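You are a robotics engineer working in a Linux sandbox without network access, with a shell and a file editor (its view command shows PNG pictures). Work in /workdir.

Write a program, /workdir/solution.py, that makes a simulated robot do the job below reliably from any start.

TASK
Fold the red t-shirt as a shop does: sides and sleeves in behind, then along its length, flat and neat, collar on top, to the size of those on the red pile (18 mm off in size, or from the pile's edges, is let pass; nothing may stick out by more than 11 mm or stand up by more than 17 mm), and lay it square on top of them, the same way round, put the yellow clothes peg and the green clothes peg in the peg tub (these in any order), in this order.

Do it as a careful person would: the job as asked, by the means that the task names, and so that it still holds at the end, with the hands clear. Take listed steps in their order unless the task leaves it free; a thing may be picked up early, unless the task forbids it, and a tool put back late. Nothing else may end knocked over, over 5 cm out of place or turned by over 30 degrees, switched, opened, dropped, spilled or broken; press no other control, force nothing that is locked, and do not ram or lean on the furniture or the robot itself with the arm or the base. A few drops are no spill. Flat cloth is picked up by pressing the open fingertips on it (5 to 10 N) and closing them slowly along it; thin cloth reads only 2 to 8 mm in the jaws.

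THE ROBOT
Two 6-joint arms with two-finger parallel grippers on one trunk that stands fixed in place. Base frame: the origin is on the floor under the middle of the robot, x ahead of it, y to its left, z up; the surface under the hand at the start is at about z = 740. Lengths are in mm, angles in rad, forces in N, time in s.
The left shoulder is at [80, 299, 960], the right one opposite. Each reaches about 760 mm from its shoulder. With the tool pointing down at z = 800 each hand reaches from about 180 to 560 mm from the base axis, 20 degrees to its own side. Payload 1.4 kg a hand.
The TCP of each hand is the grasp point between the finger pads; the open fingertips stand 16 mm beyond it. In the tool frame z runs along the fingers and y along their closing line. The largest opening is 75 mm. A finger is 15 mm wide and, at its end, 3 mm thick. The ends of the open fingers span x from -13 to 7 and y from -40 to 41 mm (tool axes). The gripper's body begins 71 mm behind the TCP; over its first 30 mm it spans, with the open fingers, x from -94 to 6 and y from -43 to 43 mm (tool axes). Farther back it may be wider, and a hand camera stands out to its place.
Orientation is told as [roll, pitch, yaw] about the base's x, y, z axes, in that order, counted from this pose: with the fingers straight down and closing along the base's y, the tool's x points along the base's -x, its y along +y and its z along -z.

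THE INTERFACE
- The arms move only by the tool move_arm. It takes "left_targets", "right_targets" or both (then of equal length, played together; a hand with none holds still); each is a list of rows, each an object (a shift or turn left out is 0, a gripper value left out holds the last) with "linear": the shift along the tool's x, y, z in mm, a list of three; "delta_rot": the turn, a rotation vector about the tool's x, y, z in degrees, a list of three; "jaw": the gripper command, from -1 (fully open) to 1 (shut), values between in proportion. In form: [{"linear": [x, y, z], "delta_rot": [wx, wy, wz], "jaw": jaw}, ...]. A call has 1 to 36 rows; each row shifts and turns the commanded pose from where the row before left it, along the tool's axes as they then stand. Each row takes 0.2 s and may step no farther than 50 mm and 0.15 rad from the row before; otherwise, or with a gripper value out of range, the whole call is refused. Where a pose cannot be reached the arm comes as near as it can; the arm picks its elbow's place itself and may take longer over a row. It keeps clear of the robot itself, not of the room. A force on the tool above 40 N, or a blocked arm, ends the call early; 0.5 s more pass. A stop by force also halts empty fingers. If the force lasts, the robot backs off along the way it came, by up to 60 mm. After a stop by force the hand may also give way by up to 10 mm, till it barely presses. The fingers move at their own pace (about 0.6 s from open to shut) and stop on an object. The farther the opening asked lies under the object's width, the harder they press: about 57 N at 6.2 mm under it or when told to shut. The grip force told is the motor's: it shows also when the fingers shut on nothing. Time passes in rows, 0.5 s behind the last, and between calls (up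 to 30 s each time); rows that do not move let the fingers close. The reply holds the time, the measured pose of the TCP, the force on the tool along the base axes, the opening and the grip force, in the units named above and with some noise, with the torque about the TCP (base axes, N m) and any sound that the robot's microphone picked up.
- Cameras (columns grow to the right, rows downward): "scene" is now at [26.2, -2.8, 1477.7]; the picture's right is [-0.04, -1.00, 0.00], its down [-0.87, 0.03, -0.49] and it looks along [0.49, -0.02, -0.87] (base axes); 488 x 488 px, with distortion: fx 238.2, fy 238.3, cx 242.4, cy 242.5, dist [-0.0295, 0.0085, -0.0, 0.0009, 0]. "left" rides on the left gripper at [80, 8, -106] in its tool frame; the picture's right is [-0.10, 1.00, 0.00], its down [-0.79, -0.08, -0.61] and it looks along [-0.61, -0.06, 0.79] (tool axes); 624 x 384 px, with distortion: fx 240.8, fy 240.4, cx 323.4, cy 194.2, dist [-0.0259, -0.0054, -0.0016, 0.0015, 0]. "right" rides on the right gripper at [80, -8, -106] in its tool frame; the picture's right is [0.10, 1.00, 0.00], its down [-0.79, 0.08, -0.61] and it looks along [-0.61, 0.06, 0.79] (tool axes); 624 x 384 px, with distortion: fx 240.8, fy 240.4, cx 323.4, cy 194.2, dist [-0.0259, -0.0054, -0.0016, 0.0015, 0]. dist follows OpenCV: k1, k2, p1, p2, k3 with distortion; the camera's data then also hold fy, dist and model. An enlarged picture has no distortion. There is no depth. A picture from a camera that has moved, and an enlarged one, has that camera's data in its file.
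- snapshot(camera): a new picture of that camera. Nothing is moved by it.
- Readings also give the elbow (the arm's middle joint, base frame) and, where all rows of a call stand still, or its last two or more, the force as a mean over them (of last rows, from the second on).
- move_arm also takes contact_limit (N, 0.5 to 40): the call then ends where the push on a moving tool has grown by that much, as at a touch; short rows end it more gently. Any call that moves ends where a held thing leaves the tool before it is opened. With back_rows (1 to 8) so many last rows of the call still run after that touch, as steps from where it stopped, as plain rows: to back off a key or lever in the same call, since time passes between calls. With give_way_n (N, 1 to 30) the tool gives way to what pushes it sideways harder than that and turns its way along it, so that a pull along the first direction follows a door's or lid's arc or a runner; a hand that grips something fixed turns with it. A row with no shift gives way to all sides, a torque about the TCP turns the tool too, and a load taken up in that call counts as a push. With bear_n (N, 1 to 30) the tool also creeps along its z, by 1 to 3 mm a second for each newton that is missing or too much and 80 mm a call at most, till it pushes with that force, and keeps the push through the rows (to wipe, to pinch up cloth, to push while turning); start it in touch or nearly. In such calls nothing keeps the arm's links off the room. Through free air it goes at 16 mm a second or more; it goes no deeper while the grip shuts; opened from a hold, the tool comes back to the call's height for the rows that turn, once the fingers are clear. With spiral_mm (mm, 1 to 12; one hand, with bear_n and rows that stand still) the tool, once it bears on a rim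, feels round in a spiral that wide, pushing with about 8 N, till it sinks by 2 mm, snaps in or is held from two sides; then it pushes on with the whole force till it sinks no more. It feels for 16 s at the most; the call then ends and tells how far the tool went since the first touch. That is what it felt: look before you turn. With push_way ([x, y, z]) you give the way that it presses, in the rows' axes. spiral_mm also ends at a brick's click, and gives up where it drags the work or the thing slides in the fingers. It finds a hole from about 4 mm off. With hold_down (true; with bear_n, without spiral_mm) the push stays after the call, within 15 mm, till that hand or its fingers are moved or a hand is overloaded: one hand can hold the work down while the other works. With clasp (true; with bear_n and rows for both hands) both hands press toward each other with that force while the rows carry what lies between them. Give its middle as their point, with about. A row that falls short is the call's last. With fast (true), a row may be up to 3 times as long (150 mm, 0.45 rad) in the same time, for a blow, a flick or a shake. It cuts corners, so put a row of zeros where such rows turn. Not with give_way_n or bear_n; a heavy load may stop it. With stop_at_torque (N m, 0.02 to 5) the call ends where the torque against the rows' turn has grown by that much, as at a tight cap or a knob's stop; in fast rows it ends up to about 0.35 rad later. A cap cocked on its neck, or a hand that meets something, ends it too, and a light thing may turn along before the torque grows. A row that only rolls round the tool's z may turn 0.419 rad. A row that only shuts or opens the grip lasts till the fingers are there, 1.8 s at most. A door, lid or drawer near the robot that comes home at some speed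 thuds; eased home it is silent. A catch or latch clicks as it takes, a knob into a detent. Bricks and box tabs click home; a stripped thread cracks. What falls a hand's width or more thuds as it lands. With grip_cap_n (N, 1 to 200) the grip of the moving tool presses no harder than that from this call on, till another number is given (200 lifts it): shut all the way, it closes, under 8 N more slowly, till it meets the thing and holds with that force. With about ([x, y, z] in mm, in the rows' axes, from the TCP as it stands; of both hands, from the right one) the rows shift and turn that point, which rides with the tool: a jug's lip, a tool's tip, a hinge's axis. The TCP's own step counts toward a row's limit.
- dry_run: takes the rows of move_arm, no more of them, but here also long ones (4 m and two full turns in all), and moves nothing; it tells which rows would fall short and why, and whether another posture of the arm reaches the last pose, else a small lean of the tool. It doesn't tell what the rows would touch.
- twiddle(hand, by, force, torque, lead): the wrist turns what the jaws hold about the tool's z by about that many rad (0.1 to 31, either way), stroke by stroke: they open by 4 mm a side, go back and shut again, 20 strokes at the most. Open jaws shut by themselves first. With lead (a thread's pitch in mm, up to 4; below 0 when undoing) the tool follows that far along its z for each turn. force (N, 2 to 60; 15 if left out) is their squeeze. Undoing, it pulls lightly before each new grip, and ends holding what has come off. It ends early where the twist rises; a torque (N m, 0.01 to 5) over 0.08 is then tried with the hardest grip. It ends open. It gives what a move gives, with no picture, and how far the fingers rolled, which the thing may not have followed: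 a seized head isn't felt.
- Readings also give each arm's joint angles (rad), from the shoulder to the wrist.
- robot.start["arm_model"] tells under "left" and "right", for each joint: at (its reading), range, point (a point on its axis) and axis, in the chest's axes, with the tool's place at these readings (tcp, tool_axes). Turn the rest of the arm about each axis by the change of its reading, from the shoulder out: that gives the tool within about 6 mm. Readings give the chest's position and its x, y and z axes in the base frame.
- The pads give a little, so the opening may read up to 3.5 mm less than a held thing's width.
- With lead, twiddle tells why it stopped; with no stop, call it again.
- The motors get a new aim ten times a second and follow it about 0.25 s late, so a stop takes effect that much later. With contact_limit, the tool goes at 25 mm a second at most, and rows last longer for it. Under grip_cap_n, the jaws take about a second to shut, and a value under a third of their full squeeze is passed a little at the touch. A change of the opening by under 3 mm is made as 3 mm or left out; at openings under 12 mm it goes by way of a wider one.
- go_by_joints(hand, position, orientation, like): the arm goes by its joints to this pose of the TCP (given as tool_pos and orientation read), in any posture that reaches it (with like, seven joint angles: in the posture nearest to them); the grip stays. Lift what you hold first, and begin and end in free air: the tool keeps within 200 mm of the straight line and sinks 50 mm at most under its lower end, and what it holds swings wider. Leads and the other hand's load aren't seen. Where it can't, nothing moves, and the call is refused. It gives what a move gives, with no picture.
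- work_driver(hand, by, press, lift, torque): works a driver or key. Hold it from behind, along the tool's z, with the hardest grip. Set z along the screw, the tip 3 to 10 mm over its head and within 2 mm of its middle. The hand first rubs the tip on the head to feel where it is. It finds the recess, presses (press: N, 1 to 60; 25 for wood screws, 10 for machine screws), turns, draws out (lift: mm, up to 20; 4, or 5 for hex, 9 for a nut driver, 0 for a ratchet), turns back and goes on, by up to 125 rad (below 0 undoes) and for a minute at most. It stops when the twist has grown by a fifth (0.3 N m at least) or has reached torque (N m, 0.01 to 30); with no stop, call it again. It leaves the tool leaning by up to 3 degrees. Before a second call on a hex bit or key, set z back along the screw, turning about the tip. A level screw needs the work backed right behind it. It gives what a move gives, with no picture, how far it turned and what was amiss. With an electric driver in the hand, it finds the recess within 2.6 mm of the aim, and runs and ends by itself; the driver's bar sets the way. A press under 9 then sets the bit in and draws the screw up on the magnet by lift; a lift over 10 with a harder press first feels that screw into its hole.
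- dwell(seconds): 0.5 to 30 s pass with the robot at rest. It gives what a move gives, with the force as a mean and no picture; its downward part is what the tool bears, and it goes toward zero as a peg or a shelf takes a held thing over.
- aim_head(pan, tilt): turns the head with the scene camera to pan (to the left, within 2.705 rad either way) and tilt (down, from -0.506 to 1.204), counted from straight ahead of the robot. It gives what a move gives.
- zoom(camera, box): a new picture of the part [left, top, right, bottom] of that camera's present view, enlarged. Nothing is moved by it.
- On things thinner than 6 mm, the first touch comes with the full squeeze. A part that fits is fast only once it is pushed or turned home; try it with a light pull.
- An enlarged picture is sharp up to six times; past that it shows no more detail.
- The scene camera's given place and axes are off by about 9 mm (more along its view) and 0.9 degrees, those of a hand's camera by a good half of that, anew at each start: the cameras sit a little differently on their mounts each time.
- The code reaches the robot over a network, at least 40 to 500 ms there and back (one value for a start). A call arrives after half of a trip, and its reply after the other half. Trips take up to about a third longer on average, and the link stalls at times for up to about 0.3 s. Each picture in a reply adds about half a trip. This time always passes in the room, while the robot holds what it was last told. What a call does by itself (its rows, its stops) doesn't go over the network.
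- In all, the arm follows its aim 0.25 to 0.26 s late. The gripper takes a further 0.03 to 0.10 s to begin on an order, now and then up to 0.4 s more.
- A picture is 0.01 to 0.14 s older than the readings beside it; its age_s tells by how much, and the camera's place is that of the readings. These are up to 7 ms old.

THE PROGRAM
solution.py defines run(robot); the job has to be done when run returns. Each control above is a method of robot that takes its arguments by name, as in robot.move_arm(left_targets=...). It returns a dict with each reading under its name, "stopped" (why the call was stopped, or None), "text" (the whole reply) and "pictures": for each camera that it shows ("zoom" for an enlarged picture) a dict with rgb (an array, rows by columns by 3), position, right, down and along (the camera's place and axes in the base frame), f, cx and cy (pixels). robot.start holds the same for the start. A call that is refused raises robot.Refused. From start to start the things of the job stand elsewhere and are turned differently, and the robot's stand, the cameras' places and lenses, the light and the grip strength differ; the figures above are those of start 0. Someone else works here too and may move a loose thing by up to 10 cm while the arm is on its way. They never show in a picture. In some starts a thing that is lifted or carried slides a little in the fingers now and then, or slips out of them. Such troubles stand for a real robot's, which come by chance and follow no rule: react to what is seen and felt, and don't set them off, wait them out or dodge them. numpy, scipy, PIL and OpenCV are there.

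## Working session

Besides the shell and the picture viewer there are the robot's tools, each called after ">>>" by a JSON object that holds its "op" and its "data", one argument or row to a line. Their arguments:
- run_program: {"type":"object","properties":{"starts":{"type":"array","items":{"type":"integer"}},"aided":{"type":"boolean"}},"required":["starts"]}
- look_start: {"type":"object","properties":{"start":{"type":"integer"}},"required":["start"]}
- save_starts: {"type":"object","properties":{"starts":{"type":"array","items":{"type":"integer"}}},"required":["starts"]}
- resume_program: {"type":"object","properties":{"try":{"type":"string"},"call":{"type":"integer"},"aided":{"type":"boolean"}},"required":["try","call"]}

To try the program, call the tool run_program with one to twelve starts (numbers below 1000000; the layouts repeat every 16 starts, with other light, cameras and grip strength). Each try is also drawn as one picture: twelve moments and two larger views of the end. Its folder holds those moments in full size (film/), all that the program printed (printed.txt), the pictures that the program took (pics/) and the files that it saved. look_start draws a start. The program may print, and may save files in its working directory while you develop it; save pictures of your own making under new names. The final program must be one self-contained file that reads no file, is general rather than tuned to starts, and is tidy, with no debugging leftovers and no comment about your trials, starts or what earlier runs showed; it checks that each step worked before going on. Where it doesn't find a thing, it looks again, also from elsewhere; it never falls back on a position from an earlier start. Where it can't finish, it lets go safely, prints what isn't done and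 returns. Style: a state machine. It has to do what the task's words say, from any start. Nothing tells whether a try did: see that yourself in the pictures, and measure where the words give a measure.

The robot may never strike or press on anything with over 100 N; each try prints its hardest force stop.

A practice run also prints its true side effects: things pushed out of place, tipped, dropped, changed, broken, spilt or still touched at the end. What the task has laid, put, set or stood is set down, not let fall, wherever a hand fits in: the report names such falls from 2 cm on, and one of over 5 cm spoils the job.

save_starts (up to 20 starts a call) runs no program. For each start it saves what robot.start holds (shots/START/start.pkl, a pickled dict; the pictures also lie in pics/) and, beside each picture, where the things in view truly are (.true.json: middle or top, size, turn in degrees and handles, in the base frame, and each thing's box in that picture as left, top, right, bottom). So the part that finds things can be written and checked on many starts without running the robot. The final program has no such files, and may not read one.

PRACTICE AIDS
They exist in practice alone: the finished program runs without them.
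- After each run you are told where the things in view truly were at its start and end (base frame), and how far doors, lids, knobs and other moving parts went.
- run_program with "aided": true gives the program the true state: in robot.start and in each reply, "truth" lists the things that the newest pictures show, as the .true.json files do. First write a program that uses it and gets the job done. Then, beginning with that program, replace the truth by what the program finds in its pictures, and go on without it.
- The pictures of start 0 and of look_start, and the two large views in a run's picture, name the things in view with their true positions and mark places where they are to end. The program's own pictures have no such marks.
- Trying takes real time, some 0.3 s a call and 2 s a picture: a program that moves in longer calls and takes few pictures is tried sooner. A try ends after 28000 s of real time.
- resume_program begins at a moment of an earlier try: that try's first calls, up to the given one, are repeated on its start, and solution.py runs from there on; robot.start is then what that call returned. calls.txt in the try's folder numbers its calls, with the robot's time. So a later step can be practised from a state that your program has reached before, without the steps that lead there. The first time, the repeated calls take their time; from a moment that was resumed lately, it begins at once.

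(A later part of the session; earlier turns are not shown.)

>>> {"op": "run_program", "data": {
  "starts": [2,3,4,5,6,7,9,10,11,12,13,14],
  "aided": true
}}

```text
start 2: the program ran to its end; ended at 224 s after 153 calls; force stops 0; side effects: none; picture: runs/038_start2/film.png
truly, at the start (base frame, mm): red t-shirt middle [507.0, -250.0, 742.0], its own corners (two of the hem, then the upper outer ends) [[242.0, -75.0, 742.0], [253.0, -439.0, 743.0], [641.0, -521.0, 742.0], [626.0, 28.0, 742.0]], the middle of its top edge [731.0, -244.0, 742.0], 100% lying open; yellow clothes peg middle [382.0, 193.0, 748.0], turned 110.0 degrees; tub top [485.0, 140.0, 744.0], turned -90.0 degrees; green clothes peg middle [364.0, -13.0, 748.0], turned -179.0 degrees; peg tub middle [485.0, 140.0, 760.0], turned -90.0 degrees
truly, at the end (base frame, mm): red t-shirt middle [507.0, -250.0, 742.0], its own corners (two of the hem, then the upper outer ends) [[242.0, -75.0, 742.0], [253.0, -439.0, 743.0], [641.0, -521.0, 742.0], [626.0, 28.0, 742.0]], the middle of its top edge [731.0, -244.0, 742.0], 100% lying open; yellow clothes peg middle [382.0, 193.0, 748.0], turned 110.0 degrees; tub top [485.0, 140.0, 744.0], turned -90.0 degrees; green clothes peg middle [364.0, -13.0, 748.0], turned -179.0 degrees; peg tub middle [485.0, 140.0, 760.0], turned -90.0 degrees; folded red t-shirt middle [449.0, -671.0, 771.0], turned -92.0 degrees; folded red t-shirt middle [448.0, -677.0, 750.0], turned -94.0 degrees
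t 223.8 undone ['shirt', 'green', 'yellow']

start 3: the program ran to its end; ended at 172 s after 153 calls; force stops 0; side effects: none; picture: runs/038_start3/film.png
truly, at the start (base frame, mm): red t-shirt middle [494.0, -245.0, 742.0], its own corners (two of the hem, then the upper outer ends) [[234.0, -63.0, 742.0], [234.0, -427.0, 743.0], [621.0, -520.0, 743.0], [621.0, 29.0, 743.0]], the middle of its top edge [718.0, -245.0, 742.0], 100% lying open; yellow clothes peg middle [335.0, 137.0, 748.0], turned -81.0 degrees; tub top [485.0, 140.0, 744.0], turned -90.0 degrees; green clothes peg middle [342.0, 43.0, 748.0], turned -178.0 degrees; peg tub middle [485.0, 140.0, 760.0], turned -90.0 degrees
truly, at the end (base frame, mm): red t-shirt middle [494.0, -245.0, 742.0], its own corners (two of the hem, then the upper outer ends) [[234.0, -63.0, 742.0], [234.0, -427.0, 743.0], [621.0, -520.0, 743.0], [621.0, 29.0, 743.0]], the middle of its top edge [718.0, -245.0, 742.0], 100% lying open; yellow clothes peg middle [335.0, 137.0, 748.0], turned -81.0 degrees; tub top [485.0, 140.0, 744.0], turned -90.0 degrees; green clothes peg middle [342.0, 43.0, 748.0], turned -178.0 degrees; folded red t-shirt middle [398.0, -636.0, 771.0], turned -89.0 degrees; folded red t-shirt middle [402.0, -640.0, 750.0], turned -92.0 degrees; peg tub middle [485.0, 140.0, 760.0], turned -90.0 degrees
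t 171.9 undone ['shirt', 'green', 'yellow']

start 4: the program ran to its end; ended at 184 s after 167 calls; force stops 0; side effects: none; picture: runs/038_start4/film.png
truly, at the start (base frame, mm): red t-shirt middle [494.0, -295.0, 742.0], its own corners (two of the hem, then the upper outer ends) [[234.0, -113.0, 742.0], [234.0, -477.0, 743.0], [621.0, -569.0, 743.0], [621.0, -21.0, 743.0]], the middle of its top edge [718.0, -295.0, 742.0], 100% lying open; yellow clothes peg middle [322.0, 144.0, 748.0], turned -77.0 degrees; tub top [485.0, 90.0, 744.0], turned -90.0 degrees; green clothes peg middle [310.0, 54.0, 748.0], turned -146.0 degrees; peg tub middle [485.0, 90.0, 760.0], turned -90.0 degrees
truly, at the end (base frame, mm): red t-shirt middle [494.0, -295.0, 742.0], its own corners (two of the hem, then the upper outer ends) [[234.0, -113.0, 742.0], [234.0, -477.0, 743.0], [621.0, -569.0, 743.0], [621.0, -21.0, 743.0]], the middle of its top edge [718.0, -295.0, 742.0], 100% lying open; yellow clothes peg middle [322.0, 144.0, 748.0], turned -77.0 degrees; tub top [485.0, 90.0, 744.0], turned -90.0 degrees; green clothes peg middle [310.0, 54.0, 748.0], turned -146.0 degrees; folded red t-shirt middle [363.0, -714.0, 771.0], turned -93.0 degrees; folded red t-shirt middle [361.0, -720.0, 750.0], turned -95.0 degrees; peg tub middle [485.0, 90.0, 760.0], turned -90.0 degrees
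t 184.1 undone ['shirt', 'green', 'yellow']

start 5: the program ran to its end; ended at 214 s after 191 calls; force stops 0; side effects: none; picture: runs/038_start5/film.png
truly, at the start (base frame, mm): red t-shirt middle [524.0, -289.0, 742.0], its own corners (two of the hem, then the upper outer ends) [[270.0, -99.0, 742.0], [259.0, -464.0, 743.0], [642.0, -567.0, 743.0], [659.0, -19.0, 742.0]], the middle of its top edge [748.0, -296.0, 742.0], 100% lying open; yellow clothes peg middle [337.0, 168.0, 748.0], turned -113.0 degrees; tub top [535.0, 90.0, 744.0], turned -90.0 degrees; green clothes peg middle [391.0, 12.0, 748.0], turned 108.0 degrees; peg tub middle [535.0, 90.0, 760.0], turned -90.0 degrees
truly, at the end (base frame, mm): red t-shirt middle [524.0, -289.0, 742.0], its own corners (two of the hem, then the upper outer ends) [[270.0, -99.0, 742.0], [259.0, -464.0, 743.0], [642.0, -567.0, 743.0], [659.0, -19.0, 742.0]], the middle of its top edge [748.0, -296.0, 742.0], 100% lying open; yellow clothes peg middle [337.0, 168.0, 748.0], turned -113.0 degrees; tub top [535.0, 90.0, 744.0], turned -90.0 degrees; green clothes peg middle [391.0, 12.0, 748.0], turned 108.0 degrees; folded red t-shirt middle [439.0, -699.0, 771.0], turned -99.0 degrees; folded red t-shirt middle [448.0, -698.0, 750.0], turned -103.0 degrees; peg tub middle [535.0, 90.0, 760.0], turned -90.0 degrees
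return_pile: the pile is not back in its place
return_pile: the pile is not back in its place
t 213.5 undone ['shirt', 'green', 'yellow']

start 6: the program ran to its end; ended at 205 s after 153 calls; force stops 0; side effects: none; picture: runs/038_start6/film.png
truly, at the start (base frame, mm): red t-shirt middle [444.0, -245.0, 742.0], its own corners (two of the hem, then the upper outer ends) [[184.0, -63.0, 742.0], [184.0, -427.0, 743.0], [571.0, -520.0, 743.0], [571.0, 29.0, 743.0]], the middle of its top edge [668.0, -245.0, 742.0], 100% lying open; yellow clothes peg middle [217.0, 217.0, 748.0], turned -1.0 degrees; tub top [435.0, 140.0, 744.0], turned -90.0 degrees; green clothes peg middle [281.0, 74.0, 748.0], turned 4.0 degrees; peg tub middle [435.0, 140.0, 760.0], turned -90.0 degrees
truly, at the end (base frame, mm): red t-shirt middle [444.0, -245.0, 742.0], its own corners (two of the hem, then the upper outer ends) [[184.0, -63.0, 742.0], [184.0, -427.0, 743.0], [571.0, -520.0, 743.0], [571.0, 29.0, 743.0]], the middle of its top edge [668.0, -245.0, 742.0], 100% lying open; yellow clothes peg middle [217.0, 217.0, 748.0], turned -1.0 degrees; tub top [435.0, 140.0, 744.0], turned -90.0 degrees; green clothes peg middle [281.0, 74.0, 748.0], turned 4.0 degrees; peg tub middle [435.0, 140.0, 760.0], turned -90.0 degrees; folded red t-shirt middle [429.0, -658.0, 771.0], turned -87.0 degrees; folded red t-shirt middle [437.0, -659.0, 750.0], turned -90.0 degrees
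t 204.4 undone ['shirt', 'green', 'yellow']

start 7: the program ran to its end; ended at 171 s after 145 calls; force stops 0; side effects: none; picture: runs/038_start7/film.png
truly, at the start (base frame, mm): red t-shirt middle [459.0, -194.0, 742.0], its own corners (two of the hem, then the upper outer ends) [[196.0, -17.0, 742.0], [203.0, -382.0, 743.0], [591.0, -466.0, 743.0], [580.0, 83.0, 742.0]], the middle of its top edge [683.0, -189.0, 742.0], 100% lying open; yellow clothes peg middle [282.0, 242.0, 748.0], turned 173.0 degrees; tub top [435.0, 190.0, 744.0], turned -90.0 degrees; green clothes peg middle [350.0, 44.0, 748.0], turned -141.0 degrees; peg tub middle [435.0, 190.0, 760.0], turned -90.0 degrees
truly, at the end (base frame, mm): red t-shirt middle [459.0, -194.0, 742.0], its own corners (two of the hem, then the upper outer ends) [[196.0, -17.0, 742.0], [203.0, -382.0, 743.0], [591.0, -466.0, 743.0], [580.0, 83.0, 742.0]], the middle of its top edge [683.0, -189.0, 742.0], 100% lying open; yellow clothes peg middle [282.0, 242.0, 748.0], turned 173.0 degrees; tub top [435.0, 190.0, 744.0], turned -90.0 degrees; green clothes peg middle [350.0, 44.0, 748.0], turned -141.0 degrees; folded red t-shirt middle [332.0, -576.0, 771.0], turned -100.0 degrees; folded red t-shirt middle [329.0, -587.0, 750.0], turned -102.0 degrees; peg tub middle [435.0, 190.0, 760.0], turned -90.0 degrees
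t 171.2 undone ['shirt', 'green', 'yellow']

start 9: the program ran to its end; ended at 178 s after 145 calls; force stops 0; side effects: none; picture: runs/038_start9/film.png
truly, at the start (base frame, mm): red t-shirt middle [454.0, -89.0, 742.0], its own corners (two of the hem, then the upper outer ends) [[186.0, 82.0, 742.0], [203.0, -283.0, 743.0], [593.0, -357.0, 742.0], [568.0, 191.0, 742.0]], the middle of its top edge [678.0, -79.0, 742.0], 100% lying open; yellow clothes peg middle [219.0, 344.0, 748.0], turned -113.0 degrees; tub top [435.0, 290.0, 744.0], turned -90.0 degrees; green clothes peg middle [264.0, 244.0, 748.0], turned 26.0 degrees; peg tub middle [435.0, 290.0, 760.0], turned -90.0 degrees
truly, at the end (base frame, mm): red t-shirt middle [454.0, -89.0, 742.0], its own corners (two of the hem, then the upper outer ends) [[186.0, 82.0, 742.0], [203.0, -283.0, 743.0], [593.0, -357.0, 742.0], [568.0, 191.0, 742.0]], the middle of its top edge [678.0, -79.0, 742.0], 100% lying open; yellow clothes peg middle [219.0, 344.0, 748.0], turned -113.0 degrees; tub top [435.0, 290.0, 744.0], turned -90.0 degrees; green clothes peg middle [264.0, 244.0, 748.0], turned 26.0 degrees; folded red t-shirt middle [363.0, -460.0, 771.0], turned -80.0 degrees; peg tub middle [435.0, 290.0, 760.0], turned -90.0 degrees; folded red t-shirt middle [362.0, -459.0, 750.0], turned -80.0 degrees
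t 177.5 undone ['shirt', 'green', 'yellow']

start 10: the program ran to its end; ended at 202 s after 163 calls; force stops 1, the hardest at 40 N; side effects: none; picture: runs/038_start10/film.png
truly, at the start (base frame, mm): red t-shirt middle [444.0, -245.0, 742.0], its own corners (two of the hem, then the upper outer ends) [[184.0, -63.0, 742.0], [184.0, -427.0, 743.0], [571.0, -520.0, 743.0], [571.0, 29.0, 743.0]], the middle of its top edge [668.0, -245.0, 742.0], 100% lying open; yellow clothes peg middle [241.0, 176.0, 748.0], turned 33.0 degrees; tub top [435.0, 140.0, 744.0], turned -90.0 degrees; green clothes peg middle [301.0, 75.0, 748.0], turned -15.0 degrees; peg tub middle [435.0, 140.0, 760.0], turned -90.0 degrees
truly, at the end (base frame, mm): red t-shirt middle [444.0, -245.0, 742.0], its own corners (two of the hem, then the upper outer ends) [[184.0, -63.0, 742.0], [184.0, -427.0, 743.0], [571.0, -520.0, 743.0], [571.0, 29.0, 743.0]], the middle of its top edge [668.0, -245.0, 742.0], 100% lying open; yellow clothes peg middle [241.0, 176.0, 748.0], turned 33.0 degrees; tub top [435.0, 140.0, 744.0], turned -90.0 degrees; green clothes peg middle [301.0, 75.0, 748.0], turned -15.0 degrees; folded red t-shirt middle [352.0, -636.0, 771.0], turned -74.0 degrees; folded red t-shirt middle [342.0, -612.0, 750.0], turned -76.0 degrees; peg tub middle [435.0, 140.0, 760.0], turned -90.0 degrees
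return2: stopped in row 8 (right hand): the force on the tool passed its limit at 40 N (the readings are from after the stop); the commanded pose is now the me
t 201.9 undone ['shirt', 'green', 'yellow']

start 11: the program ran to its end; ended at 212 s after 175 calls; force stops 0; side effects: none; picture: runs/038_start11/film.png
truly, at the start (base frame, mm): red t-shirt middle [494.0, -245.0, 742.0], its own corners (two of the hem, then the upper outer ends) [[234.0, -63.0, 742.0], [234.0, -427.0, 743.0], [621.0, -520.0, 743.0], [621.0, 29.0, 743.0]], the middle of its top edge [718.0, -245.0, 742.0], 100% lying open; yellow clothes peg middle [349.0, 176.0, 748.0], turned -128.0 degrees; tub top [485.0, 140.0, 744.0], turned -90.0 degrees; green clothes peg middle [269.0, 12.0, 748.0], turned 141.0 degrees; peg tub middle [485.0, 140.0, 760.0], turned -90.0 degrees
truly, at the end (base frame, mm): red t-shirt middle [494.0, -245.0, 742.0], its own corners (two of the hem, then the upper outer ends) [[234.0, -63.0, 742.0], [234.0, -427.0, 743.0], [621.0, -520.0, 743.0], [621.0, 29.0, 743.0]], the middle of its top edge [718.0, -245.0, 742.0], 100% lying open; yellow clothes peg middle [349.0, 176.0, 748.0], turned -128.0 degrees; tub top [485.0, 140.0, 744.0], turned -90.0 degrees; green clothes peg middle [269.0, 12.0, 748.0], turned 141.0 degrees; peg tub middle [485.0, 140.0, 760.0], turned -90.0 degrees; folded red t-shirt middle [482.0, -640.0, 771.0], turned -84.0 degrees; folded red t-shirt middle [490.0, -645.0, 750.0], turned -87.0 degrees
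t 211.6 undone ['shirt', 'green', 'yellow']

start 12: the program ran to its end; ended at 224 s after 193 calls; force stops 0; side effects: none; picture: runs/038_start12/film.png
truly, at the start (base frame, mm): red t-shirt middle [544.0, -195.0, 742.0], its own corners (two of the hem, then the upper outer ends) [[284.0, -13.0, 742.0], [284.0, -377.0, 743.0], [671.0, -470.0, 743.0], [671.0, 79.0, 743.0]], the middle of its top edge [768.0, -195.0, 742.0], 100% lying open; yellow clothes peg middle [299.0, 234.0, 748.0], turned 112.0 degrees; tub top [486.0, 226.0, 744.0], turned 57.0 degrees; green clothes peg middle [440.0, 34.0, 748.0], turned 178.0 degrees; peg tub middle [486.0, 226.0, 760.0], turned 57.0 degrees
truly, at the end (base frame, mm): red t-shirt middle [544.0, -195.0, 742.0], its own corners (two of the hem, then the upper outer ends) [[284.0, -13.0, 742.0], [284.0, -377.0, 743.0], [671.0, -470.0, 743.0], [671.0, 79.0, 743.0]], the middle of its top edge [768.0, -195.0, 742.0], 100% lying open; yellow clothes peg middle [299.0, 234.0, 748.0], turned 112.0 degrees; tub top [486.0, 226.0, 744.0], turned 57.0 degrees; green clothes peg middle [440.0, 34.0, 748.0], turned 178.0 degrees; peg tub middle [486.0, 226.0, 760.0], turned 57.0 degrees; folded red t-shirt middle [583.0, -637.0, 750.0], turned -103.0 degrees; folded red t-shirt middle [594.0, -625.0, 771.0], turned -100.0 degrees
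t 224.3 undone ['shirt', 'green', 'yellow']

start 13: the program ran to its end; ended at 166 s after 145 calls; force stops 0; side effects: none; picture: runs/038_start13/film.png
truly, at the start (base frame, mm): red t-shirt middle [494.0, -245.0, 742.0], its own corners (two of the hem, then the upper outer ends) [[234.0, -63.0, 742.0], [234.0, -427.0, 743.0], [621.0, -520.0, 743.0], [621.0, 29.0, 743.0]], the middle of its top edge [718.0, -245.0, 742.0], 100% lying open; yellow clothes peg middle [330.0, 168.0, 748.0], turned -107.0 degrees; tub top [485.0, 140.0, 744.0], turned -90.0 degrees; green clothes peg middle [379.0, 36.0, 748.0], turned -4.0 degrees; peg tub middle [485.0, 140.0, 760.0], turned -90.0 degrees
truly, at the end (base frame, mm): red t-shirt middle [494.0, -245.0, 742.0], its own corners (two of the hem, then the upper outer ends) [[234.0, -63.0, 742.0], [234.0, -427.0, 743.0], [621.0, -520.0, 743.0], [621.0, 29.0, 743.0]], the middle of its top edge [718.0, -245.0, 742.0], 100% lying open; yellow clothes peg middle [330.0, 168.0, 748.0], turned -107.0 degrees; tub top [485.0, 140.0, 744.0], turned -90.0 degrees; green clothes peg middle [379.0, 36.0, 748.0], turned -4.0 degrees; folded red t-shirt middle [376.0, -588.0, 771.0], turned -97.0 degrees; folded red t-shirt middle [374.0, -599.0, 750.0], turned -100.0 degrees; peg tub middle [485.0, 140.0, 760.0], turned -90.0 degrees
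t 166.2 undone ['shirt', 'green', 'yellow']

start 14: the program ran to its end; ended at 168 s after 145 calls; force stops 0; side effects: none; picture: runs/038_start14/film.png
truly, at the start (base frame, mm): red t-shirt middle [452.0, -103.0, 742.0], its own corners (two of the hem, then the upper outer ends) [[196.0, 84.0, 742.0], [189.0, -281.0, 743.0], [573.0, -380.0, 743.0], [584.0, 169.0, 742.0]], the middle of its top edge [676.0, -108.0, 742.0], 100% lying open; yellow clothes peg middle [323.0, 427.0, 748.0], turned -7.0 degrees; tub top [435.0, 290.0, 744.0], turned -90.0 degrees; green clothes peg middle [373.0, 141.0, 748.0], turned -29.0 degrees; peg tub middle [435.0, 290.0, 760.0], turned -90.0 degrees
truly, at the end (base frame, mm): red t-shirt middle [452.0, -103.0, 742.0], its own corners (two of the hem, then the upper outer ends) [[196.0, 84.0, 742.0], [189.0, -281.0, 743.0], [573.0, -380.0, 743.0], [584.0, 169.0, 742.0]], the middle of its top edge [676.0, -108.0, 742.0], 100% lying open; yellow clothes peg middle [323.0, 427.0, 748.0], turned -7.0 degrees; green clothes peg middle [373.0, 141.0, 748.0], turned -29.0 degrees; folded red t-shirt middle [359.0, -496.0, 771.0], turned -87.0 degrees; folded red t-shirt middle [359.0, -495.0, 750.0], turned -88.0 degrees; peg tub middle [435.0, 290.0, 760.0], turned -90.0 degrees
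t 167.9 undone ['shirt', 'green', 'yellow']
```

```bash
cd /workdir; for s in 2 3 4 5 6 7 9 10 11 12 13 14; do echo "== $s"; grep -E '^(PROBE|seen v[0-9]+_pile|shove|shoved|right at|TROUBLE|barred|===== (drags2|return))' runs/038_start$s/log.txt | sed -E 's/np\.float64//g; s/ tool z.*//; s/^seen v[0-9]+_pile scene/see/; s/\.0\b//g' | cut -c1-150; done
```

```text
== 2
see [ 438.9 -695.4] -2.1 ERR [-0.7  0. ] -0.3 [([455, -680], -90), ([453, -689], -93)]
PROBE poker x [ 272. -699.] [(13.9), ((6.3), (4.2))]
PROBE poker y [ 444. -544.] [(13.6), ((3.9), (4.6))]
===== return_pile 109 158.4 wall 15196
see [ 351.9 -698.9] -0.9 ERR [-0.5  1.8] -0.1 [([368, -688], -89), ([367, -696], -92)]
shove poker [ 351.9 -698.9] -0.9 turned -6 ahead 86 6 6 offset -3 to [ 437.5 -705.4] 0.2
right at [ 196.8 -682.8  756.4] err [-3.7  1.6 -2.7] w 0
shoved [ 3.3 -0.8  0.1] [ 0.5 -1.5 -0.5] [-0.3 -0.6  0.2]
see [ 438.7 -704.3] 1.5 ERR [-0.6  0.1] -0.7 [([455, -689], -86), ([457, -695], -89)]
===== drags2 123 179.1 wall 15228
===== return2 131 192.9 wall 15254
see [ 432.  -630.7] 3.7 ERR [-0.7 -0.5] -0.5 [([446, -615], -84), ([450, -620], -87)]
shove poker [ 432.  -630.7] 3.7 turned 274 ahead 65 5 5 offset 21 to [ 438.2 -695.5] -2.1
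right at [ 431.3 -489.7  756.9] err [-1.8  2.  -2.1] w 0
shoved [ 1.  -4.2  0.9] [-1.3  0.9 -0.7] [-0.7 -0.6 -0.2]
see [ 433.  -686.2] -4.3 ERR [-0.9  0. ] -0.5 [([449, -671], -92), ([448, -677], -94)]
== 3
see [ 418.7 -648.3] 1.9 ERR [-0.3 -0.8] 0.3 [([403, -647], -89), ([401, -655], -91)]
PROBE poker x [ 252. -664.] [(12.3), ((7.4), (6.2))]
PROBE poker y [ 414. -496.] [(12.2), ((3.9), (3.2))]
===== return_pile 109 123.3 wall 15172
see [ 349.8 -652.5] 2.9 ERR [-1.2 -0.2] -0.8 [([335, -651], -87), ([339, -656], -90)]
shove poker [ 349.8 -652.5] 2.9 turned -6 ahead 68 5 5 offset 3 to [ 418.2 -654.9] 1.9
right at [ 196.9 -639.8  756.4] err [-1.2  2.  -2.7] w 0
shoved [ 3.6 -0.3 -0.8] [-1.  0.  0.] [-0.3 -0.7  0.6]
see [ 417.7 -655.9] 2.1 ERR [-0.3 -0.4] -0.6 [([402, -655], -88), ([407, -661], -91)]
===== drags2 123 138.9 wall 15197
===== return2 131 149.2 wall 15216
see [ 409.3 -589.2] 6.7 ERR [-0.  -0.6] 0 [([394, -588], -84), ([403, -590], -86)]
shove poker [ 409.3 -589.2] 6.7 turned 274 ahead 60 4 4 offset 18 to [ 418.6 -648.3] 1.9
right at [ 398.7 -447.4  754.4] err [-2.3  3.3 -4.7] w 0
shoved [ 1.2 -4.1 -1.7] [-0.1  1.2 -0.3] [-0.8 -0.5 -0.5]
see [ 413.4 -636.5] 1 ERR [-0.4  0.1] -0.6 [([398, -636], -89), ([402, -640], -92)]
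== 4
see [ 351.2 -729.7] -2.9 ERR [-0.2 -0.5] 0.6 [([370, -723], -92), ([367, -733], -95)]
PROBE poker y [ 359. -578.] [(14.6), ((3.7), (5.2))]
===== return_pile 101 105.7 wall 15149
see [ 342.1 -602.1] -4.5 ERR [-0.6 -0.1] -0 [([358, -596], -93), ([355, -619], -95)]
shove poker [ 342.1 -602.1] -4.5 turned 274 ahead 128 6 6 offset -13 to [ 347.  -687.1] 0.1
right at [ 326.2 -461.2  757. ] err [-3.8  3.3 -2.1] w 0
shoved [-1.8 -2.8  1.2] [0.5 1.2 0.3] [-0.5 -0.1 -0.3]
see [ 347.6 -679.3] 0.9 ERR [-0.2 -1.1] 0.3 [([365, -672], -88), ([364, -676], -91)]
shove poker [ 347.6 -679.3] 0.9 turned 274 ahead 51 4 4 offset 17 to [ 350.8 -729.7] -2.9
right at [ 348.6 -536.9  755.2] err [-3.8  3.9 -3.9] w 0
shoved [-0.9 -2.5  0.1] [-2.   1.8  0. ] [-0.8 -0.4 -0.3]
see [ 346.7 -720.1] -4.3 ERR [ 0.1 -1. ] 0.2 [([365, -713], -93), ([363, -721], -96)]
===== drags2 126 135.7 wall 15196
===== return2 134 146.7 wall 15216
see [ 331.6 -602.3] 0.4 ERR [-0.1 -0.6] -0.1 [([347, -596], -88), ([346, -600], -91)]
shove poker [ 331.6 -602.3] 0.4 turned 274 ahead 128 6 6 offset -8 to [ 342.7 -687.1] 3.5
right at [ 309.1 -462.9  757.3] err [-2.9  3.1 -1.9] w 0
shoved [ 0.1 -2.   1. ] [ 0.8 -0.1  0.2] [-0.6 -0.2 -0.1]
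see [ 343.8 -678.9] 4.8 ERR [-0.1 -1.8] 0.2 [([361, -671], -84), ([364, -672], -86)]
shove poker [ 343.8 -678.9] 4.8 turned 274 ahead 51 4 4 offset 26 to [ 349.2 -729.9] -1.1
right at [ 346.8 -535.2  756. ] err [-1.3  3.7 -3.2] w 0
shoved [ 1.7 -3.7  1.2] [-0.1  0.2 -0.4] [-0.8 -0.6  0. ]
see [ 344.1 -720.4] -4.2 ERR [-0.6 -0.3] 0.3 [([363, -714], -93), ([361, -720], -95)]
== 5
see [ 472.2 -689.7] -20.7 ERR [ 1.  -0.6] -0.3 [([457, -684], -110), ([452, -689], -113)]
PROBE poker x [ 312. -640.] [(12.8), ((5.3), (5.7))]
PROBE poker y barred
===== return_pile 109 125.8 wall 15169
see [ 348.4 -701.4] -20.3 ERR [ 0.5 -1.3] 0 [([334, -696], -110), ([354, -694], -112)]
shove poker [ 348.4 -701.4] -20.3 turned -6 ahead 106 6 6 offset -18 to [ 421.8 -731.6] -14.2
right at [ 200.7 -647.5  756.4] err [-3.3  3.1 -2.7] w 0
shoved [ 3.9 -2.9  0.9] [0.1 0.5 0.1] [-0.7 -0.8 -0. ]
see [ 424.8 -731.9] -12.5 ERR [ 0.1 -2.5] -0.1 [([411, -725], -102), ([422, -723], -106)]
shove poker [ 424.8 -731.9] -12.5 turned -6 ahead 28 2 2 offset 26 to [ 451.  -741.4] -15.7
right at [ 285.  -655.2  755.7] err [-3.7  3.9 -3.4] w 0
shoved [ 3.6 -2.   1.5] [ 0.8 -0.6 -0.5] [-0.5 -1.2  0.3]
see [ 453.3 -741.6] -15.5 ERR [ 0.7 -1.7] -0.2 [([439, -735], -105), ([448, -730], -109)]
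shove barred
TROUBLE return_pile the pile is not back in its place
===== return_pile 143 165.3 wall 15236
see [ 453.4 -741.7] -15.5 ERR [ 0.8 -1.8] -0.1 [([439, -735], -105), ([448, -730], -109)]
shove barred
TROUBLE return_pile the pile is not back in its place
===== drags2 155 173.7 wall 15249
===== return2 169 189 wall 15282
see [ 375.5 -684.3] -12.4 ERR [ 0.3 -1.1] -0.1 [([361, -679], -102), ([370, -676], -106)]
shove poker [ 375.5 -684.3] -12.4 turned -6 ahead 92 6 6 offset 0 to [ 450.6 -706.8] -12.3
right at [ 226.3 -633.   756.3] err [-4.7  4.  -2.8] w 0
shoved [ 3.8 -1.3  2.4] [-0.2 -0.5 -0.6] [-0.6 -0.7  0.4]
see [ 453.7 -706.2] -9.6 ERR [ 0.8 -2.4] -0.2 [([439, -699], -99), ([448, -698], -103)]
shove barred
== 6
see [ 429.1 -670.4] 1.2 ERR [-1.  -1.4] 0.3 [([436, -666], -89), ([434, -674], -91)]
PROBE poker x [ 262. -684.] [(12.1), ((6.2), (5.3))]
PROBE poker y [ 426. -518.] [(14.5), ((3.8), (3.6))]
===== return_pile 109 145.5 wall 15202
see [ 348.5 -673.4] 2.5 ERR [-1.6 -0.4] -0.5 [([356, -670], -87), ([367, -675], -90)]
shove poker [ 348.5 -673.4] 2.5 turned -6 ahead 80 6 6 offset 4 to [ 428.7 -676.6] 1.2
right at [ 194.3 -659.9  756.9] err [-2.5  1.2 -2.2] w 0
shoved [ 2.9  1.9 -1.4] [ 0.9 -0.6 -0.2] [-0.2 -0.6  0.7]
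see [ 422.  -675.7] 2.4 ERR [-1.1 -1.7] -0.6 [([429, -671], -87), ([435, -676], -91)]
===== drags2 123 164.6 wall 15230
===== return2 131 176.2 wall 15251
see [ 421.1 -647.4] 5.4 ERR [-1.2 -2.3] 0.4 [([428, -642], -85), ([438, -646], -88)]
shove poker [ 421.1 -647.4] 5.4 turned 274 ahead 24 2 2 offset 26 to [ 424.5 -671. ] 2.6
right at [ 420.7 -504.7  756.3] err [-3.4  2.6 -2.7] w 0
shoved [ 1.5 -2.8  0.7] [ 0.1 -0.3  0. ] [-0.7 -0.5 -0.2]
see [ 422.4 -662.9] 2.7 ERR [-0.8 -1.9] -0.3 [([429, -658], -87), ([437, -659], -90)]
== 7
see [ 354.6 -583.9] -11 ERR [ 0.4 -0.2] -0.1 [([347, -588], -102), ([343, -601], -105)]
PROBE poker y [ 384. -435.] [(14.1), ((4.9), (5.6))]
===== return_pile 101 120.4 wall 15153
see [ 352.5 -520.2] -10.4 ERR [0.3 0.5] -0.5 [([346, -525], -101), ([342, -538], -104)]
shove poker [ 352.5 -520.2] -10.4 turned 274 ahead 63 5 5 offset 2 to [ 346.8 -583. ] -11
right at [ 364.8 -382.6  756.5] err [-4.4  1.  -2.6] w 0
shoved [-0.8 -4.5  1.7] [ 0.4  0.  -1. ] [-0.7  0.  -0.2]
see [ 351.8 -572.9] -12 ERR [ 0.8 -0. ] -0.1 [([344, -577], -103), ([341, -586], -106)]
===== drags2 115 136.8 wall 15180
===== return2 123 146.5 wall 15200
see [ 341.9 -517. ] -6.8 ERR [ 0.9 -0.1] 0.1 [([335, -521], -98), ([332, -533], -100)]
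shove poker [ 341.9 -517. ] -6.8 turned 274 ahead 66 5 5 offset 7 to [ 339.2 -582.6] -8.7
right at [ 351.1 -378.5  758. ] err [-3.5  1.4 -1.1] w 0
shoved [-0.5 -4.2  1.4] [-0.4 -0.1 -1.1] [-0.5  0.1  0.1]
see [ 339.1 -571.5] -8.9 ERR [-0.   0.3] -0 [([332, -576], -100), ([329, -587], -102)]
== 9
see [ 369.4 -466. ] 14 ERR [-0.6 -0.1] -0.4 [([362, -474], -77), ([365, -475], -80)]
PROBE poker y [ 333. -319.] [(13.5), ((3.7), (6.9))]
===== return_pile 101 123.2 wall 15166
see [ 369.7 -411.1] 14.6 ERR [-1.  -0.2] 0.2 [([364, -419], -77), ([366, -430], -79)]
shove poker [ 369.7 -411.1] 14.6 turned 274 ahead 52 4 4 offset 3 to [ 385.4 -460.6] 14
right at [ 323.4 -280.3  757.2] err [-4.2 -0.1 -1.8] w 0
shoved [ 0.5 -3.7 -0.3] [ 0.5  0.3 -0.6] [-0.4 -0.2 -0.5]
see [ 379.5 -450.1] 13.5 ERR [-1.1 -0.4] 0.1 [([373, -458], -78), ([371, -458], -78)]
===== drags2 115 141.5 wall 15197
===== return2 123 151 wall 15214
see [ 357.7 -415.7] 18.3 ERR [-0.9  0.5] -0.1 [([352, -424], -73), ([350, -424], -74)]
shove poker [ 357.7 -415.7] 18.3 turned 274 ahead 51 4 4 offset 19 to [ 375.3 -463.8] 14
right at [ 318.4 -281.2  757.9] err [-4.1  0.3 -1.2] w 0
shoved [ 3.7 -2.5  1. ] [ 0.7  1.5 -0.1] [-0.8 -0.6 -0.1]
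see [ 370.2 -451.6] 11.8 ERR [-0.4  0.1] 0.4 [([363, -460], -80), ([362, -459], -80)]
== 10
see [ 368.5 -645.5] 18 ERR [-2.6 -0.5] 0.1 [([340, -651], -74), ([343, -652], -77)]
PROBE poker y [ 322. -501.] [(13.6), ((4.1), (4.5))]
===== return_pile 101 118.6 wall 15189
see [ 369.6 -572.1] 18.9 ERR [-2.9  0.1] -0 [([344, -578], -73), ([347, -582], -76)]
shove poker [ 369.6 -572.1] 18.9 turned 274 ahead 67 5 5 offset 11 to [ 393.3 -635.1] 15.7
right at [ 320.5 -437.9  757.4] err [-4.9  3.4 -1.7] w 0
shoved [ 7.1 -6.4  7.5] [0.9 0.3 1.1] [-0.8 -2.1  7.8]
see [ 397.2 -629.5] 15.7 ERR [-3.5 -1.2] -0.2 [([370, -635], -76), ([368, -630], -79)]
shove barred
===== drags2 115 139.7 wall 15221
===== return2 123 150.7 wall 15241
see [ 356.8 -583.3] 21.9 ERR [-3.3 -0.4] -0 [([331, -588], -70), ([328, -585], -73)]
shove poker [ 356.8 -583.3] 21.9 turned 274 ahead 62 5 5 offset 15 to [ 381.5 -639.7] 18
right at [ 311.1 -453.9  760.5] err [ 1.9 -0.6  1.5] w 0
TROUBLE return2 stopped in row 8 (right hand): the force on the tool passed its limit at 40 N (the readings are from after the stop); the commanded po
===== return2 141 175.4 wall 15274
see [ 366.1 -603.9] 21.1 ERR [-3.6 -0.3] 0.2 [([340, -609], -71), ([335, -600], -74)]
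shove poker [ 366.1 -603.9] 21.1 turned 274 ahead 39 3 3 offset 18 to [ 381.7 -639.7] 18
right at [ 318.2 -469.4  759.8] err [-5.5  2.3 -3.4] w 0
shoved [ 4.4 -3.8  6. ] [-1.4  0.7  1.3] [-1.5 -0.3  4.6]
see [ 379.  -630.1] 17.7 ERR [-3.5 -0.1] -0.2 [([352, -636], -74), ([342, -612], -76)]
== 11
see [ 492.7 -653.7] 7.7 ERR [ 0.2 -1.1] 0 [([483, -656], -83), ([486, -659], -86)]
PROBE poker x [ 329. -686.] [(13.3), ((4.9), (3.5))]
PROBE poker y [ 472. -503.] [(12.4), ((2.9), (4.6))]
===== return_pile 109 131.7 wall 15141
see [ 348.3 -654.8] 8.8 ERR [-0.2 -0.5] 0.1 [([339, -656], -82), ([344, -658], -84)]
shove poker [ 348.3 -654.8] 8.8 turned -6 ahead 144 6 6 offset 10 to [ 434.8 -654.1] 5
right at [ 192.9 -650.3  756.6] err [-3.   2.5 -2.5] w 0
shoved [3.  0.3 1.2] [-0.7 -0.4  0.6] [-0.1 -0.5  0.2]
see [ 435.9 -656.5] 5.4 ERR [-0.6 -1.1] -0.2 [([427, -658], -85), ([432, -663], -88)]
shove poker [ 435.9 -656.5] 5.4 turned -6 ahead 57 4 4 offset -9 to [ 492.7 -654.8] 7.7
right at [ 281.5 -664.1  756.2] err [-2.4  0.6 -2.9] w 0
shoved [ 2.6  0.9 -0.1] [ 0.3 -0.3 -0.1] [-0.2 -0.5  0.4]
see [ 493.5 -652.8] 10 ERR [-0.2 -2.1] 0.3 [([484, -654], -81), ([490, -656], -83)]
===== drags2 134 162.5 wall 15189
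===== return2 142 174 wall 15212
see [ 372.4 -642.5] 15.2 ERR [-0.2 -1.4] -0.5 [([363, -643], -75), ([369, -644], -78)]
shove poker [ 372.4 -642.5] 15.2 turned -6 ahead 119 6 6 offset 21 to [ 460.9 -634.8] 7
right at [ 215.6 -644.8  756.7] err [-3.3  1.6 -2.4] w 0
shoved [ 3.5 -0.1 -0.2] [ 0.1 -1.3 -0.3] [-0.  -0.7  0.4]
see [ 459.4 -638.5] 5.2 ERR [ 0.1 -1.5] -0.5 [([450, -640], -85), ([457, -646], -88)]
shove poker [ 459.4 -638.5] 5.2 turned -6 ahead 33 3 3 offset -2 to [ 492.5 -639.1] 5.4
right at [ 305.8 -636.   755.8] err [-1.6  2.5 -3.3] w 0
shoved [2.9 0.5 0. ] [-0.2 -1.2  0.2] [-0.2 -0.6  0.4]
see [ 491.3 -638.6] 6.8 ERR [-0.1 -1.9] 0.1 [([482, -640], -84), ([490, -645], -87)]
== 12
see [ 609.7 -599.8] -10.4 ERR [ 0.7 -1.2] 0.1 [([593, -609], -102), ([589, -622], -104)]
PROBE poker x [ 444. -579.] [(13.1), ((3.9), (4.9))]
PROBE poker y barred
===== return_pile 105 119 wall 15135
see [ 350.5 -606.2] -9 ERR [-0.8 -0.2] -0.5 [([335, -610], -100), ([331, -624], -103)]
shove poker [ 350.5 -606.2] -9 turned -6 ahead 248 6 6 offset -23 to [ 436.6 -621.6] -0.4
right at [ 195.2 -586.6  756.2] err [-2.5  2.8 -2.9] w 0
shoved [ 4.6 -3.8  0.9] [-0.4 -0.2 -0.6] [-0.6 -0.9  0.2]
see [ 445.4 -617.6] 2.9 ERR [-0.3 -0.9] 0.4 [([429, -623], -89), ([428, -630], -91)]
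shove poker [ 445.4 -617.6] 2.9 turned -6 ahead 159 6 6 offset -6 to [ 532.2 -619.1] 5.1
right at [ 290.8 -614.7  756.8] err [-2.5  1.  -2.3] w 0
shoved [ 4.3 -0.3  0.4] [-1.2  0.2 -0.5] [-0.4 -0.9  0.4]
see [ 538.7 -615.7] 7.3 ERR [-0.1 -1.3] -0.2 [([522, -623], -84), ([527, -627], -87)]
shove poker [ 538.7 -615.7] 7.3 turned -6 ahead 68 5 5 offset 26 to [ 607.  -618.5] -0.5
right at [ 382.3 -591.3  754.9] err [-3.6  2.  -4.2] w 0
shoved [4.1 1.6 1.1] [-0.2  0.  -1.1] [ 0.1 -0.9  0.7]
see [ 608.8 -622.6] -2.7 ERR [ 0.  -1.1] -0.2 [([592, -632], -94), ([592, -645], -97)]
===== drags2 141 161.7 wall 15205
===== return2 149 174.2 wall 15230
see [ 370.6 -592.6] -1.4 ERR [-0.4  0.1] 0.1 [([355, -597], -93), ([356, -608], -95)]
shove poker [ 370.6 -592.6] -1.4 turned -6 ahead 236 6 6 offset -17 to [ 458.8 -597.8] 5.1
right at [ 212.9 -588.5  755. ] err [-4.8  1.9 -4.2] w 0
shoved [ 3.9 -1.4  0.4] [-0.1 -0.4 -0.1] [-0.3 -0.6  0.2]
see [ 460.9 -593.1] 8.2 ERR [-0.2 -0.8] -0.2 [([445, -599], -83), ([453, -602], -86)]
shove poker [ 460.9 -593.1] 8.2 turned -6 ahead 149 6 6 offset 25 to [ 549.9 -596.6] -1.4
right at [ 304.9 -574.   756.1] err [-3.   0.7 -3. ] w 0
shoved [2.8 0.3 0.9] [ 1.1 -1.4 -0.1] [-0.  -0.7  0.6]
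see [ 547.4 -600.3] -4.3 ERR [ 0.2 -1.2] 0.2 [([531, -608], -96), ([534, -623], -99)]
shove poker [ 547.4 -600.3] -4.3 turned -6 ahead 61 5 5 offset 15 to [ 606.8 -612.2] -8.1
right at [ 396.6 -558.4  756.1] err [-3.5  1.  -3. ] w 0
shoved [ 6.  -4.4  8.3] [ 0.7 -1.6  2. ] [-0.7 -1.6  0.3]
see [ 611. -616.] -8.6 ERR [ 0.6 -1.4] -0.1 [([594, -625], -100), ([583, -637], -103)]
== 13
see [ 387.2 -602.2] -9.9 ERR [-0.1 -0.5] 0.3 [([397, -600], -100), ([393, -614], -102)]
PROBE poker y [ 413. -452.] [(14.6), ((3.9), (4.3))]
===== return_pile 101 117.2 wall 15165
see [ 385.8 -577.3] -9.5 ERR [ 0.3 -0.5] -0.4 [([395, -575], -99), ([392, -591], -102)]
shove poker [ 385.8 -577.3] -9.5 turned 274 ahead 25 2 2 offset 3 to [ 383.6 -601.9] -9.9
right at [ 398.8 -438.1  756.1] err [-2.4  2.5 -3. ] w 0
shoved [ 0.5 -3.   0.9] [ 0.6  0.4 -0.2] [-0.5 -0.  -0.3]
see [ 383.9 -591.6] -10.1 ERR [ 0.6 -0.8] 0.1 [([393, -589], -100), ([391, -600], -103)]
===== drags2 115 133.2 wall 15189
===== return2 123 142.6 wall 15206
see [ 367.3 -572.8] -7.3 ERR [-0.1 -0.1] -0.1 [([377, -571], -97), ([375, -581], -100)]
shove poker [ 367.3 -572.8] -7.3 turned 274 ahead 28 2 2 offset 2 to [ 366.  -600.6] -7.6
right at [ 374.4 -434.2  758. ] err [-2.2  1.4 -1.1] w 0
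shoved [-0.8 -3.1  1.8] [-1.5  0.3  0.8] [-0.6 -0.  -0.4]
see [ 366.9 -590.3] -7.4 ERR [ 0.5 -0.5] -0.3 [([376, -588], -97), ([374, -599], -100)]
== 14
see [ 354.8 -510.5] 5.7 ERR [-0.  -0.4] -0.5 [([362, -510], -84), ([365, -514], -87)]
PROBE poker y [ 340. -359.] [(15.5), ((2.5), (4.5))]
===== return_pile 101 117.2 wall 15192
see [ 350.9 -460.2] 6.1 ERR [-0.6 -0.1] -0.2 [([359, -460], -84), ([361, -466], -87)]
shove poker [ 350.9 -460.2] 6.1 turned 274 ahead 50 4 4 offset 1 to [ 358.9 -509.7] 5.7
right at [ 325.1 -322.8  757.4] err [-2.5  1.8 -1.6] w 0
shoved [1.2 1.2 2.5] [-0.1  0.7  1.3] [-0.5 -0.6 -0.2]
see [ 355.1 -493.8] 5.1 ERR [ 0.3 -0.8] -0.1 [([362, -493], -85), ([363, -493], -86)]
===== drags2 115 134.2 wall 15219
===== return2 123 143.5 wall 15238
see [ 337.  -427.9] 10 ERR [-0.5 -0.7] -0.3 [([345, -427], -80), ([345, -425], -81)]
shove poker [ 337.  -427.9] 10 turned 274 ahead 84 6 6 offset 12 to [ 354.8 -510.4] 5.7
right at [ 312.6 -290.8  759.1] err [-1.6  1.   0.1] w 0
shoved [ 4.1 -0.5  4.4] [-0.5  0.2 -0.1] [-0.5 -0.8  0. ]
see [ 351.8 -496.8] 3.3 ERR [ 0.  -0.8] 0 [([359, -496], -87), ([359, -495], -88)]
```

```bash
cd /workdir; grep -n -B6 -A2 'TROUBLE' runs/038_start10/log.txt | cut -c1-260; grep 'right at' runs/038_start10/log.txt; python3 - <<'E'
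import cv2
im=cv2.imread('/workdir/runs/038_start10/trouble_return2.jpg'); print(im.shape)
cv2.imwrite('/tmp/a.png',cv2.resize(im[150:420,200:470],None,fx=3,fy=3,interpolation=cv2.INTER_CUBIC))
E
```

```text
110-home off [ 8.1 62.8] 3.902009909356833
111-  #128 t=158.5 move_arm 20  r:w0.0 F[-0.5, -0.4, 0.4]  
112-  #130 t=161.3 move_arm 9  r:w0.0 F[0.7, 0.4, -0.9]  
113-shove poker [ 356.8 -583.3] 21.9 turned 274 ahead 62 5 5 offset 15 to [ 381.5 -639.7] 18.0
114-right at [ 311.1 -453.9  760.5] err [ 1.9 -0.6  1.5] w 0.0 tool z [ -1.3 -23.5 -97.2]
115-  #132 t=163.8 move_arm 12  r:w0.0 F[-0.1, -0.8, -0.4] stopped in row 8 (right hand): the force on the tool passed its limit at 40 N (the readings are from after the stop); the commanded pose is now the measured one stops so far: 1, the hardest at 40 N | s
116:TROUBLE return2 stopped in row 8 (right hand): the force on the tool passed its limit at 40 N (the readings are from after the stop); the commanded pose is now the measured one
117-, *back), 0.3) for back in ((16, 2), (7, 1))] + pressed})
118-    ~~~~~~~~^^^^^^^^^^^^^^^^^^^^^^^^^^^^^^^^^^^^^^^^^^^^^^^^^^^^^^^^^^^^^^^^^^^^^^^^^^^^^^^^^^^^^^^^^^
right at [ 320.5 -437.9  757.4] err [-4.9  3.4 -1.7] w 0.0 tool z [ 12.1 -27.2 -95.5]
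right at [ 311.1 -453.9  760.5] err [ 1.9 -0.6  1.5] w 0.0 tool z [ -1.3 -23.5 -97.2]
right at [ 318.2 -469.4  759.8] err [-5.5  2.3 -3.4] w 0.0 tool z [  7.9 -24.  -96.8]
(488, 488, 3)
```

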